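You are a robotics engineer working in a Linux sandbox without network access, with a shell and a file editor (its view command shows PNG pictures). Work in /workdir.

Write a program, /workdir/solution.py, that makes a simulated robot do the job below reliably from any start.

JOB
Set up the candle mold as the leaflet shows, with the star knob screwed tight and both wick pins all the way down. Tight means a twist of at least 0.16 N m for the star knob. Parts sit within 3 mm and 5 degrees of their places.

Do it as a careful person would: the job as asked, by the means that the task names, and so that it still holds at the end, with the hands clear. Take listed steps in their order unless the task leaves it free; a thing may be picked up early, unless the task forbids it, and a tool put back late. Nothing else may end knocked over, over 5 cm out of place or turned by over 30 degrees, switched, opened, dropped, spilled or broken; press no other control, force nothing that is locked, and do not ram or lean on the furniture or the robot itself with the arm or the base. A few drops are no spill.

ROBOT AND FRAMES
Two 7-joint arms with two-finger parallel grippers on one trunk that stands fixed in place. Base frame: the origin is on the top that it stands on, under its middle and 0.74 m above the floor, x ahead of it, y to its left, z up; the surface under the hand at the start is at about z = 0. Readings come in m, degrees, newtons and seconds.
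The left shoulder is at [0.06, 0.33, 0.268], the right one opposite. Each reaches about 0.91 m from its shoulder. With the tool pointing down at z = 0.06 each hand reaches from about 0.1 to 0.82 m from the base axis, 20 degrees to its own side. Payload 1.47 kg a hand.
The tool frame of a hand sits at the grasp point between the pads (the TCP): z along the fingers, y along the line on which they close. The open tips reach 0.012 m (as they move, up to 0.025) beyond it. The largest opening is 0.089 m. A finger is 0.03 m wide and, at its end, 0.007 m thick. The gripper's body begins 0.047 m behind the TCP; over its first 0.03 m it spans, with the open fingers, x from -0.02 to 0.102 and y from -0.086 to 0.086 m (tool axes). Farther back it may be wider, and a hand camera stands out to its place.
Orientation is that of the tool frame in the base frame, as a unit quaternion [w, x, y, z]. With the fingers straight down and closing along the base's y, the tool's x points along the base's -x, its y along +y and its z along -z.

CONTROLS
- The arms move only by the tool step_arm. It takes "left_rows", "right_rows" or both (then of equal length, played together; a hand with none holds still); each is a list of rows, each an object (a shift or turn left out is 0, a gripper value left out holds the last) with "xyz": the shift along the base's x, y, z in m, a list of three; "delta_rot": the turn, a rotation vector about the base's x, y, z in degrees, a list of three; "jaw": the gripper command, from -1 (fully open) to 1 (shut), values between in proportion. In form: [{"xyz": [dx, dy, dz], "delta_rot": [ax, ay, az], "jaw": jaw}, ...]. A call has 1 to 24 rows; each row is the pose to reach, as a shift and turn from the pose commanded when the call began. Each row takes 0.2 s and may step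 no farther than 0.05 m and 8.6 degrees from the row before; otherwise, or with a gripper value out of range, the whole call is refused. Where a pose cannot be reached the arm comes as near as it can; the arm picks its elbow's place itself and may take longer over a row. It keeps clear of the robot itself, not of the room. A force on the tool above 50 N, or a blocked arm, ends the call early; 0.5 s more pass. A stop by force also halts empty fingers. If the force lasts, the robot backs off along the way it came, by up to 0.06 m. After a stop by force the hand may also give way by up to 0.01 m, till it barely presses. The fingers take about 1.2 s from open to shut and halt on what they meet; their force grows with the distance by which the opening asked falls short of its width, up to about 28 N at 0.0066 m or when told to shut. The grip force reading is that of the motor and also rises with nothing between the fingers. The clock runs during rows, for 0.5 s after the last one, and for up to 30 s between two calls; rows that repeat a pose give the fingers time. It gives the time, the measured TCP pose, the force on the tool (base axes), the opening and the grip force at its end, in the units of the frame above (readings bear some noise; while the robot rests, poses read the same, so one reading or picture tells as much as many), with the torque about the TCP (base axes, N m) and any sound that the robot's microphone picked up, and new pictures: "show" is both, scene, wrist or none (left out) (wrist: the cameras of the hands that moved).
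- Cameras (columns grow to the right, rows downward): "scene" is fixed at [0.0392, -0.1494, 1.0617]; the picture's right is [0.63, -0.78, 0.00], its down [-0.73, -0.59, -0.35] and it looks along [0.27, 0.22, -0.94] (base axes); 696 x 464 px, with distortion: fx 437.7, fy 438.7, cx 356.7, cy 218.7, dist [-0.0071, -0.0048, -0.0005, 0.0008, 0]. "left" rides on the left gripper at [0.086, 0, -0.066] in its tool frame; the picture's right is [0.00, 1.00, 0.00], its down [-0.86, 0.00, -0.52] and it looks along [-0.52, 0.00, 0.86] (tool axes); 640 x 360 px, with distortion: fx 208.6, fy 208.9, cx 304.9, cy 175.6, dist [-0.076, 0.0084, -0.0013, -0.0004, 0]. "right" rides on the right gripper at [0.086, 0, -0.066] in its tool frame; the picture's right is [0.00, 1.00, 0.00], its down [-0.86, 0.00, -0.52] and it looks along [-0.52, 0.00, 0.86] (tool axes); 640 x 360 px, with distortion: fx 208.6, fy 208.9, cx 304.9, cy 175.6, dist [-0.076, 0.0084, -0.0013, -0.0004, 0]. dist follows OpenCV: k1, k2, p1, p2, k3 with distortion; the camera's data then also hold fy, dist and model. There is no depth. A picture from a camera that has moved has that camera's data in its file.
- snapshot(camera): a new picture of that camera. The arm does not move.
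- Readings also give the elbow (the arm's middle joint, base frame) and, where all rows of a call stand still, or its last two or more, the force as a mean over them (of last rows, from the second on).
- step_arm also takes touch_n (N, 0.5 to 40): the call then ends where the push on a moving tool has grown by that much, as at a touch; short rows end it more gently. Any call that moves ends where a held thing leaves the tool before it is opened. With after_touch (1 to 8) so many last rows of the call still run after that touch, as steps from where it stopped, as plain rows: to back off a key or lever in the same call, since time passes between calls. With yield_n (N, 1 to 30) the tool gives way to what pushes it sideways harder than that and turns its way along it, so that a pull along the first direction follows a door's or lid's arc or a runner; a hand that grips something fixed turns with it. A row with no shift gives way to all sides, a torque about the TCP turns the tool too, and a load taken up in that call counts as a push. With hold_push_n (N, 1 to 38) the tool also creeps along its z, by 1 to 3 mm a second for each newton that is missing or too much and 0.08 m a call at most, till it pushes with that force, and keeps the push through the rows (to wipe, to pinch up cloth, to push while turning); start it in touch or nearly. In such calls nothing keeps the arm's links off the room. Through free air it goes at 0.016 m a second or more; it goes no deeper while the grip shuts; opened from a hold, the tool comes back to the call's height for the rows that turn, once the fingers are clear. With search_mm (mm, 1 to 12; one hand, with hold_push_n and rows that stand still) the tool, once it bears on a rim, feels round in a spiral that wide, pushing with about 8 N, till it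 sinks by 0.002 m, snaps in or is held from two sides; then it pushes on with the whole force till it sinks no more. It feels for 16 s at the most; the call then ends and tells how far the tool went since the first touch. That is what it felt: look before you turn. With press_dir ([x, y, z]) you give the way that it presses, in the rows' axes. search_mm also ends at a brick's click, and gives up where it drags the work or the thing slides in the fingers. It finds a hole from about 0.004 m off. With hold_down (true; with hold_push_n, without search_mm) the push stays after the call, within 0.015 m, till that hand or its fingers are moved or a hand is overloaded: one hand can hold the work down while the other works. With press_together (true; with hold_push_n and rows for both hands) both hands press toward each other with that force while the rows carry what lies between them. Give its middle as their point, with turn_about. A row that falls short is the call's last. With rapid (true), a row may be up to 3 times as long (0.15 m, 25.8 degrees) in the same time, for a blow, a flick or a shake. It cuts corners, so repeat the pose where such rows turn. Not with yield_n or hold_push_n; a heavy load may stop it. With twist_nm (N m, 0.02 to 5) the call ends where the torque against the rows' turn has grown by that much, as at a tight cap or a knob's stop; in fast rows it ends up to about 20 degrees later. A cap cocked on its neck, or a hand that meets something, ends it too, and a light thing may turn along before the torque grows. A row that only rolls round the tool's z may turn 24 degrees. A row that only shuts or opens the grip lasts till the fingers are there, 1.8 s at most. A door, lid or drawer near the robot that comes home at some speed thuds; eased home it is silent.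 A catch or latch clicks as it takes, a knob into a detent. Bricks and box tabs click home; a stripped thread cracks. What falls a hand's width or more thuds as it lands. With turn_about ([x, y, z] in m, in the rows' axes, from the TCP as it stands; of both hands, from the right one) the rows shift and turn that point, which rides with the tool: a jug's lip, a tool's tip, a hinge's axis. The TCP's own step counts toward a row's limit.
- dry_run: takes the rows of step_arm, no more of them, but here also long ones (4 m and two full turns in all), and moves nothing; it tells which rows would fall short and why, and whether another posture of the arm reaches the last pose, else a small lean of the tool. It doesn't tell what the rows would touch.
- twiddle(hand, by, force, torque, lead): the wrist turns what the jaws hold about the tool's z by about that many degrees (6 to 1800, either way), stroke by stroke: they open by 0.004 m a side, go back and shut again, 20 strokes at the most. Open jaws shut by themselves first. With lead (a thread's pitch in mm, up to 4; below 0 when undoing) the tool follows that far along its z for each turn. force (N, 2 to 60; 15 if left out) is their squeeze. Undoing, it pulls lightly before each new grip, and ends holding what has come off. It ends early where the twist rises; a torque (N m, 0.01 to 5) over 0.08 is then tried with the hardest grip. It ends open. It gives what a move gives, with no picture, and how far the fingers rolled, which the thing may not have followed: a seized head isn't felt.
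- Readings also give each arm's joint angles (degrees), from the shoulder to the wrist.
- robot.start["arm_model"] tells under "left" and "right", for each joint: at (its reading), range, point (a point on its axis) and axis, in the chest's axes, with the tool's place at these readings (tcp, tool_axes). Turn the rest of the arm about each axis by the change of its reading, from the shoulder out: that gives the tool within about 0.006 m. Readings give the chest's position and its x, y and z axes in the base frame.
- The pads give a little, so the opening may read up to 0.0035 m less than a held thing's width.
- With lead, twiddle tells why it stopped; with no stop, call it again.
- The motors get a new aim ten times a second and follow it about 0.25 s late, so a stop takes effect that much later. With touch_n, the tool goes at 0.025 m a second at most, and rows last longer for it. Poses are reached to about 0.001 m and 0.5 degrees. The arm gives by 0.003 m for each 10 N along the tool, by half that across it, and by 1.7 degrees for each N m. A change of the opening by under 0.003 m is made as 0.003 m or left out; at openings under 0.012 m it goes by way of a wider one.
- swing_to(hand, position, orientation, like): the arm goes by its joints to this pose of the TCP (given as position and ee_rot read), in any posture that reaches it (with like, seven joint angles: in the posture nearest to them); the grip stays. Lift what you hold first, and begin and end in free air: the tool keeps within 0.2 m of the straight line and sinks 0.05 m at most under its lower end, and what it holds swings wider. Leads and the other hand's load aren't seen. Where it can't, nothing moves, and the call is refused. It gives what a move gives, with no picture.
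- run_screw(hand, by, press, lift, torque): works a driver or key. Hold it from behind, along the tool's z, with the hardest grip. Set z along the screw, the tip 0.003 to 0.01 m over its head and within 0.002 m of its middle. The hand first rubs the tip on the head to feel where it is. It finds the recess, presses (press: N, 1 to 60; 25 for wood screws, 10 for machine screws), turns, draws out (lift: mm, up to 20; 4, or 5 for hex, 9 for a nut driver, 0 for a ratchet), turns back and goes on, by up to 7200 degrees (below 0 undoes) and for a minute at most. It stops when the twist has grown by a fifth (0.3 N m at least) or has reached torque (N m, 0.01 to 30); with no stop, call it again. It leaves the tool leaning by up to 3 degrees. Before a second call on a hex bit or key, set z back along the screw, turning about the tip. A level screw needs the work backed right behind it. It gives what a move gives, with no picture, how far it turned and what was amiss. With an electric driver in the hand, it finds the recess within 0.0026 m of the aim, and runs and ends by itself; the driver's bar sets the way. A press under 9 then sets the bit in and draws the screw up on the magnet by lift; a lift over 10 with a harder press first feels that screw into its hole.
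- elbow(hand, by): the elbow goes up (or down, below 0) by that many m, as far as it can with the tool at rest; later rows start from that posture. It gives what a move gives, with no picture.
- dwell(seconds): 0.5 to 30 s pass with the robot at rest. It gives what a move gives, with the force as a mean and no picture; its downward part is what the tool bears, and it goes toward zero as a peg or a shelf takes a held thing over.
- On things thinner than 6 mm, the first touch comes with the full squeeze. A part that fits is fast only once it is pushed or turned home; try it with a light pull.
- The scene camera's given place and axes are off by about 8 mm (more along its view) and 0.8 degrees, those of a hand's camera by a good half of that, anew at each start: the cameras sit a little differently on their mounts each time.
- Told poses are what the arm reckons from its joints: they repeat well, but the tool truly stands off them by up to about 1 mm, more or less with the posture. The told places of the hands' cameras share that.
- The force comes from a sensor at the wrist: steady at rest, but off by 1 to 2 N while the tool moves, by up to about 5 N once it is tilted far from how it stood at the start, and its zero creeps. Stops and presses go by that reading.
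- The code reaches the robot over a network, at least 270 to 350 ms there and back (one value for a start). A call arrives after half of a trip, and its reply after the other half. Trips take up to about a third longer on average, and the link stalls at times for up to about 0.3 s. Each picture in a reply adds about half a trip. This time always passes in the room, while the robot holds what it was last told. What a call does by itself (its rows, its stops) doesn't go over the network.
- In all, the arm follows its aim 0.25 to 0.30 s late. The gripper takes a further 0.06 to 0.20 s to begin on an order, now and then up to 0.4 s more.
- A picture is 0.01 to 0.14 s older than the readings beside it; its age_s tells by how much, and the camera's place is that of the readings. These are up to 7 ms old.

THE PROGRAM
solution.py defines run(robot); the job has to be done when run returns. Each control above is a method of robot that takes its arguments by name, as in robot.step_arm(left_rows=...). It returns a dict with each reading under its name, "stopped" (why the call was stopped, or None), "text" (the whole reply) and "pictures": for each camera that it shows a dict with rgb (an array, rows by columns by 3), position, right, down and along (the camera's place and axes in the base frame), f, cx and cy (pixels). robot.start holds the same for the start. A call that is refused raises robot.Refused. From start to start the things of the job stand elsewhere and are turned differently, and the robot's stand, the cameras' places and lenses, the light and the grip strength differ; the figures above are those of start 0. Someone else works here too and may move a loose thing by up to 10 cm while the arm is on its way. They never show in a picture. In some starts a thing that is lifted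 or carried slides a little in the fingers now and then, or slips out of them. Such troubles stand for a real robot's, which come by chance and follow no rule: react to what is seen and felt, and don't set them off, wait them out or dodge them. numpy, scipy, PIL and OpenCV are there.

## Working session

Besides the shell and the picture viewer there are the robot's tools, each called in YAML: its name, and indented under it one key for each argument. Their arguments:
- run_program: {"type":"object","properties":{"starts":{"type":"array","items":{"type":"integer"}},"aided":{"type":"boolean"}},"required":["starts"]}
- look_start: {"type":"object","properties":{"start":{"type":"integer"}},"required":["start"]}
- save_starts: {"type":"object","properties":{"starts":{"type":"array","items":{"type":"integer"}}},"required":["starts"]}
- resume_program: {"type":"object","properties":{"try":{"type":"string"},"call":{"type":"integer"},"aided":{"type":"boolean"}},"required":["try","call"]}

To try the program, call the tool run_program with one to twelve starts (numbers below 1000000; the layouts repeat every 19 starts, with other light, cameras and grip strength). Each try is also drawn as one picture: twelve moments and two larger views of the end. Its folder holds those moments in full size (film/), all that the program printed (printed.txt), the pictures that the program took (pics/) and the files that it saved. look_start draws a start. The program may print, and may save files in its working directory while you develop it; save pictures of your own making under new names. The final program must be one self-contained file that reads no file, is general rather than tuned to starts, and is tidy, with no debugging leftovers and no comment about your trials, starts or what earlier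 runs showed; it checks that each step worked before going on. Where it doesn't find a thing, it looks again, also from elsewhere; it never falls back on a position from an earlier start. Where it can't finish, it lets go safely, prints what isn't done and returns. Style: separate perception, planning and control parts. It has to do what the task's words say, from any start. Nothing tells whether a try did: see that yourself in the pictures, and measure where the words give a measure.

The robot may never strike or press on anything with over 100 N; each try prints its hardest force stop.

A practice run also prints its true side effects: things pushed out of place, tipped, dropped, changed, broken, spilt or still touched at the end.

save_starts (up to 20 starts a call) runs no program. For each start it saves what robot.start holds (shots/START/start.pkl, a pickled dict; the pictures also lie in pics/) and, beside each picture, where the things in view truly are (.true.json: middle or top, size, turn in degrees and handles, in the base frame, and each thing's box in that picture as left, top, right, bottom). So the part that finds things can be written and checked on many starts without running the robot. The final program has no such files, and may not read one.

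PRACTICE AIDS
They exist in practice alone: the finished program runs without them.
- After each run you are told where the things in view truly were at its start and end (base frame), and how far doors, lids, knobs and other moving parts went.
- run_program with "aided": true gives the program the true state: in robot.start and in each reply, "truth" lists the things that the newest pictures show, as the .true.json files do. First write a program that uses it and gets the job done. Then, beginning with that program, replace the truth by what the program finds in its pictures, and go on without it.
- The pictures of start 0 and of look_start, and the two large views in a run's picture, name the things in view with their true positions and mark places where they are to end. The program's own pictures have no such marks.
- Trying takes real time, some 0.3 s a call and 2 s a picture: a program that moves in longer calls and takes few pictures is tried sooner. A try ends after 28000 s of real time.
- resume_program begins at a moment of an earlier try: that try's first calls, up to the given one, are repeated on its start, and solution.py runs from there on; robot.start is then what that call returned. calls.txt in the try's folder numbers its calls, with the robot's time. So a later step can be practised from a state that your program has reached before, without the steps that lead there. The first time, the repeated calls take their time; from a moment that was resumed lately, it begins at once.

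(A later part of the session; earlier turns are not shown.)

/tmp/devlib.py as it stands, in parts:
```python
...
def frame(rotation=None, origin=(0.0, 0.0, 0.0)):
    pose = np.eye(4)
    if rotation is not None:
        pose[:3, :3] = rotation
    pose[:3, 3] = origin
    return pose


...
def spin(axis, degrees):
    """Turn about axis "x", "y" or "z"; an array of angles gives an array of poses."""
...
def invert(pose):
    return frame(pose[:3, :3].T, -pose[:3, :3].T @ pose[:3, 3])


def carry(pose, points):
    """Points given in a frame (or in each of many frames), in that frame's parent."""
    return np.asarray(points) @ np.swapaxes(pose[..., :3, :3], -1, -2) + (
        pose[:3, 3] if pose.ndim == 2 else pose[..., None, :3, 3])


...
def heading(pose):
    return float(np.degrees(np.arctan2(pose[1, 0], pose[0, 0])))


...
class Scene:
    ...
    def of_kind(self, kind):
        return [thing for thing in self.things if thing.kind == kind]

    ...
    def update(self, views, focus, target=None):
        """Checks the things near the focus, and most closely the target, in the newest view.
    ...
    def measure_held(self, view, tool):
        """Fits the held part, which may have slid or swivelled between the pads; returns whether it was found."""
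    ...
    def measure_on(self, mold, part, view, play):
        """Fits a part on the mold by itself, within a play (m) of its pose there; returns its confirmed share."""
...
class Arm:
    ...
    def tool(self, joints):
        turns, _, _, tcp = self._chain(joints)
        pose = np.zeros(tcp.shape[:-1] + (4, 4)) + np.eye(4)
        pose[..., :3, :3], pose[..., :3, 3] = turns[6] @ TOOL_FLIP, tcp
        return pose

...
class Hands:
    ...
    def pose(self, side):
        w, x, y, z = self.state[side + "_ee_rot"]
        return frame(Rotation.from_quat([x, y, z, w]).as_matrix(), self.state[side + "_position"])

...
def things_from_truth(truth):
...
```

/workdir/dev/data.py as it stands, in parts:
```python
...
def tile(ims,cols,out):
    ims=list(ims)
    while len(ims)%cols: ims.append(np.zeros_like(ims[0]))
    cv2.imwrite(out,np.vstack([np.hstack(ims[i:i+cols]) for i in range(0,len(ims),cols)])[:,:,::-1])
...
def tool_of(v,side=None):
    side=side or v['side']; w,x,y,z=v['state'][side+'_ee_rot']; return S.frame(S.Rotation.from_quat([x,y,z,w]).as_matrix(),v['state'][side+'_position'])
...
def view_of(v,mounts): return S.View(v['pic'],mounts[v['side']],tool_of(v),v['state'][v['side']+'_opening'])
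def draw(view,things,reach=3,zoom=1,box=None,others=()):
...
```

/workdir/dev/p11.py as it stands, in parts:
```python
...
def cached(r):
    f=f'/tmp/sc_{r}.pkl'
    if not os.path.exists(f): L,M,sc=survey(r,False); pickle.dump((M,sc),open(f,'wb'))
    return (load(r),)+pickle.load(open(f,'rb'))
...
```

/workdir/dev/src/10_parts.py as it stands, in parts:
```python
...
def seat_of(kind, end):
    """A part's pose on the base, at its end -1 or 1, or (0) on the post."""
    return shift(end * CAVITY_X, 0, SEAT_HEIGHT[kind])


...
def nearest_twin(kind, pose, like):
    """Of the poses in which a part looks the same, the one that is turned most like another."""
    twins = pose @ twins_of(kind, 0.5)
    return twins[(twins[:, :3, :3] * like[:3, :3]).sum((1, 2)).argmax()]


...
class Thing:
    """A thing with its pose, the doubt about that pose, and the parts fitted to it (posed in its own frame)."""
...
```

```bash
cd /workdir/dev; cat > p13.py <<'E'
from p11 import *
import re
def cen(u,truth):
    T=[t for t in S.things_from_truth(truth) if t.kind==u.kind]
    d=[S.carry(u.pose,[0,0,t.height/2])-t.centre for t in T]
    return min(d,key=np.linalg.norm)*1000
f=lambda v:'['+' '.join('%.1f'%x for x in v)+']'
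ims=[]
for r in sys.argv[1:]:
    L,M,sc=cached(r); shut=[np.array(eval(m)) for m in re.findall(r'shut \S+ (\[.*?\])',open(f'/workdir/runs/{r}/printed.txt').read())]
    base=sc.of_kind('base')[0]
    for v in L:
        if v['tag'] in('survey','cal'): continue
        V=view_of(v,M); kind,tag=v['tag'].split(); tool=tool_of(v); focus=tool[:3,3]; t0=time.time()
        if tag in('hover','near'):
            tgt=min(sc.of_kind(kind),key=lambda t:np.linalg.norm((t.middle-focus)[:2]))
            far=sc.update([prev,V] if tag=='near' else [V],tgt.middle,tgt); prev=V
            if tag=='near':
                load=S.invert(S.frame(tool[:3,:3],shut.pop(0)))@tgt.pose; out=f'{kind} near {f(cen(tgt,v["truth"]))}'
            if far>0.004: print('far',far,v['tag'])
        elif tag in('over','above','touched'):
            sc.held=tgt; tgt.pose=tool@load; ok=sc.measure_held(V,tool); d=(S.invert(tool)@tgt.pose)[:3,3]-load[:3,3]
            out+=f'\n    {tag} hand {sc.shares[tgt]:.2f} d{f(d*1000)} tilt {tgt.tilt:.1f} err{f(cen(tgt,v["truth"]))}'
            if tag=='above': ims.append((V,[S.Thing(tgt.kind,tgt.pose),S.Thing('base',base.pose,fitted=list(base.fitted))]))
            far=sc.update([V],base.middle,base); out+=f' | mold {sc.shares[base]:.2f} far {far*1000:.1f} err{f(cen(base,v["truth"]))}'
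            if tag=='above': ims[-1][1][1].pose=base.pose
            for p in base.fitted:
                if p.kind=={'tube':'seal','pin':'yoke','knob':'yoke','yoke':'tube'}.get(kind):
                    sh=sc.measure_on(base,p,V,0.0007); out+=f' {p.kind} {sh and round(sh,2)} {f(cen(S.Thing(p.kind,base.pose@p.pose),v["truth"]))}'
        elif tag=='released':
            sc.held=None; sc.things.remove(tgt); local=S.invert(base.pose)@tgt.pose; end=0 if kind in('yoke','knob') else np.sign(local[0,3]); seat=S.seat_of(kind,end)
            p=S.Thing(kind,S.nearest_twin(kind,seat,local) if kind!='knob' else seat@S.spin('z',S.heading(tool)-S.heading(base.pose))); base.fitted.append(p)
            far=sc.update([V],base.middle,base); sh=sc.measure_on(base,p,V,0.002)
            out+=f'\n    released mold {sc.shares[base]:.2f} part {sh and round(sh,2)} off {f((p.pose[:3,3]-seat[:3,3])*1000)} tilt {p.tilt:.1f}'; print(out)
tile([draw(V,T,2)[40:300,160:480] for V,T in ims[:8]],4,'/tmp/a.png')
E
python3 p13.py 010_start5
```

```text
seal near [0.3 -0.4 0.0]
    over hand 0.57 d[-0.1 0.3 0.9] tilt 0.4 err[1.0 -0.7 -0.8] | mold 0.77 far 1.6 err[0.4 0.6 1.0]
    above hand 0.60 d[-4.6 -0.5 5.3] tilt 5.1 err[-1.5 -3.2 -3.4] | mold 0.84 far 0.7 err[0.5 0.0 1.1]
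    touched hand 0.69 d[0.1 -0.9 0.6] tilt 1.8 err[-0.5 -0.3 -0.7] | mold 0.88 far 1.0 err[0.0 0.0 1.1]
    released mold 0.62 part 0.87 off [-1.7 -1.2 -1.0] tilt 0.7
seal near [-0.1 -0.0 -1.4]
    over hand 0.58 d[-1.7 -0.5 0.4] tilt 1.0 err[-0.4 0.8 -2.7] | mold 0.73 far 0.9 err[0.5 0.3 0.7]
    above hand 0.70 d[-0.3 -0.7 -0.7] tilt 0.2 err[0.2 -0.6 -0.9] | mold 0.52 far 0.9 err[-0.1 -0.3 0.6]
    touched hand 0.72 d[-0.2 -0.5 -0.7] tilt 1.1 err[-0.5 -0.2 -0.7] | mold 0.51 far 0.5 err[-0.3 0.0 0.5]
    released mold 0.56 part 0.9 off [-1.9 0.1 -0.8] tilt 0.9
tube near [0.1 0.0 -0.2]
    over hand 0.68 d[-0.7 -0.0 -0.7] tilt 1.1 err[0.5 -0.8 1.0] | mold 0.90 far 0.5 err[-0.9 -0.2 0.4] seal 0.96 [-0.9 0.4 -0.7] seal None [-0.3 -0.2 -0.2]
    above hand 0.69 d[-0.5 0.1 -0.7] tilt 1.1 err[1.1 -1.1 1.2] | mold 0.83 far 0.3 err[-0.6 -0.3 0.4] seal None [-0.5 -0.1 -0.7] seal None [-0.0 -0.2 -0.2]
    touched hand 0.67 d[0.1 -0.1 -0.7] tilt 0.5 err[0.3 -0.1 0.3] | mold 0.80 far 0.2 err[-0.7 -0.2 0.4] seal None [0.4 0.1 -0.6] seal None [-0.1 -0.2 -0.2]
    released mold 0.70 part 0.69 off [-1.1 -0.1 0.9] tilt 0.3
tube near [0.0 -0.3 -1.4]
    over hand 0.68 d[0.1 0.8 -0.1] tilt 0.5 err[-1.1 0.1 -0.1] | mold 0.76 far 1.4 err[-1.3 -0.1 0.7] seal None [-1.7 -0.7 -1.0] seal None [-1.1 -0.6 0.5]
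    above hand 0.66 d[0.0 0.4 -0.3] tilt 0.3 err[0.3 0.3 -0.0] | mold 0.71 far 1.0 err[-0.6 0.6 0.5] seal None [-0.9 -0.1 -1.1] seal None [-0.4 0.2 0.3]
    touched hand 0.69 d[-1.3 0.9 -0.5] tilt 1.3 err[-0.4 0.6 -1.5] | mold 0.58 far 0.9 err[-1.3 0.3 0.3] seal None [-1.8 -0.5 -1.4] seal None [-0.2 0.0 0.2]
    released mold 0.70 part 0.74 off [-1.7 0.2 -0.2] tilt 1.1
yoke near [-0.5 -0.3 0.6]
    over hand 0.51 d[0.7 0.4 0.4] tilt 0.2 err[-0.5 -0.1 0.2] | mold 0.66 far 0.2 err[-0.9 0.1 -0.7] tube 0.52 [-1.3 -0.5 -0.3] tube None [0.1 0.7 -1.2]
    above hand 0.49 d[0.7 0.4 0.4] tilt 0.5 err[-0.7 -0.5 0.0] | mold 0.71 far 0.4 err[-0.6 -0.1 -0.6] tube 0.58 [-1.0 -0.8 -0.1] tube None [0.4 0.8 -1.2]
    touched hand 0.48 d[0.8 0.3 0.5] tilt 0.4 err[-0.1 -0.7 0.2] | mold 0.63 far 0.4 err[-0.2 0.0 -0.6] tube 0.54 [-0.4 -0.6 0.2] tube None [0.7 -0.2 -1.1]
    released mold 0.63 part 0.63 off [-0.4 -0.1 0.7] tilt 0.1
knob near [0.4 -0.4 -0.6]
    over hand 0.42 d[-0.0 -0.1 -0.7] tilt 0.3 err[0.2 -0.7 1.1] | mold 0.69 far 1.0 err[-0.6 -0.0 -0.3] yoke 0.78 [-0.4 -0.8 0.2]
    above hand 0.42 d[0.1 -0.4 -0.3] tilt 0.2 err[1.2 -0.0 -0.5] | mold 0.72 far 0.6 err[-0.1 0.0 -0.3] yoke 0.79 [0.2 -0.7 0.2]
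    touched hand 0.46 d[0.1 -0.4 -0.2] tilt 0.5 err[0.4 -0.7 0.1] | mold 0.68 far 0.5 err[-0.5 -0.2 -0.1] yoke 0.67 [-1.2 0.0 0.4]
    released mold 0.75 part 0.91 off [-0.1 0.1 -0.1] tilt 0.0
pin near [0.2 0.2 -0.9]
    over hand 0.63 d[0.1 0.6 0.6] tilt 0.9 err[0.5 0.0 -0.6] | mold 0.66 far 0.4 err[-0.8 0.2 -0.3] yoke 0.88 [-0.4 0.5 0.1]
    above hand 0.64 d[-0.6 0.3 0.2] tilt 1.3 err[0.7 0.4 -0.7] | mold 0.71 far 0.3 err[-0.8 -0.1 -0.3] yoke 0.86 [-0.1 0.4 -0.0]
    touched hand 0.51 d[0.3 -0.5 0.5] tilt 1.0 err[0.8 0.2 -1.2] | mold 0.68 far 0.4 err[-0.7 0.1 -0.5] yoke 0.95 [0.2 0.7 -0.3]
    released mold 0.73 part 0.95 off [-0.3 0.2 -0.1] tilt 0.1
pin near [-0.4 0.2 -0.7]
    over hand 0.60 d[1.7 0.8 0.6] tilt 1.0 err[0.3 0.2 -1.7] | mold 0.65 far 0.3 err[-1.2 -0.1 -0.7] yoke 0.86 [-0.4 0.2 -0.4]
    above hand 0.53 d[-1.3 0.6 0.4] tilt 0.4 err[1.7 -0.3 -1.3] | mold 0.68 far 0.5 err[-0.8 -0.3 -0.7] yoke 0.92 [0.0 0.1 -0.4]
    touched hand 0.49 d[0.8 0.5 0.3] tilt 0.8 err[0.5 -0.4 -1.5] | mold 0.75 far 0.3 err[-0.8 -0.2 -0.6] yoke 0.72 [-0.3 0.3 -0.4]
    released mold 0.69 part 0.96 off [-0.2 -0.1 -0.0] tilt 0.2
```

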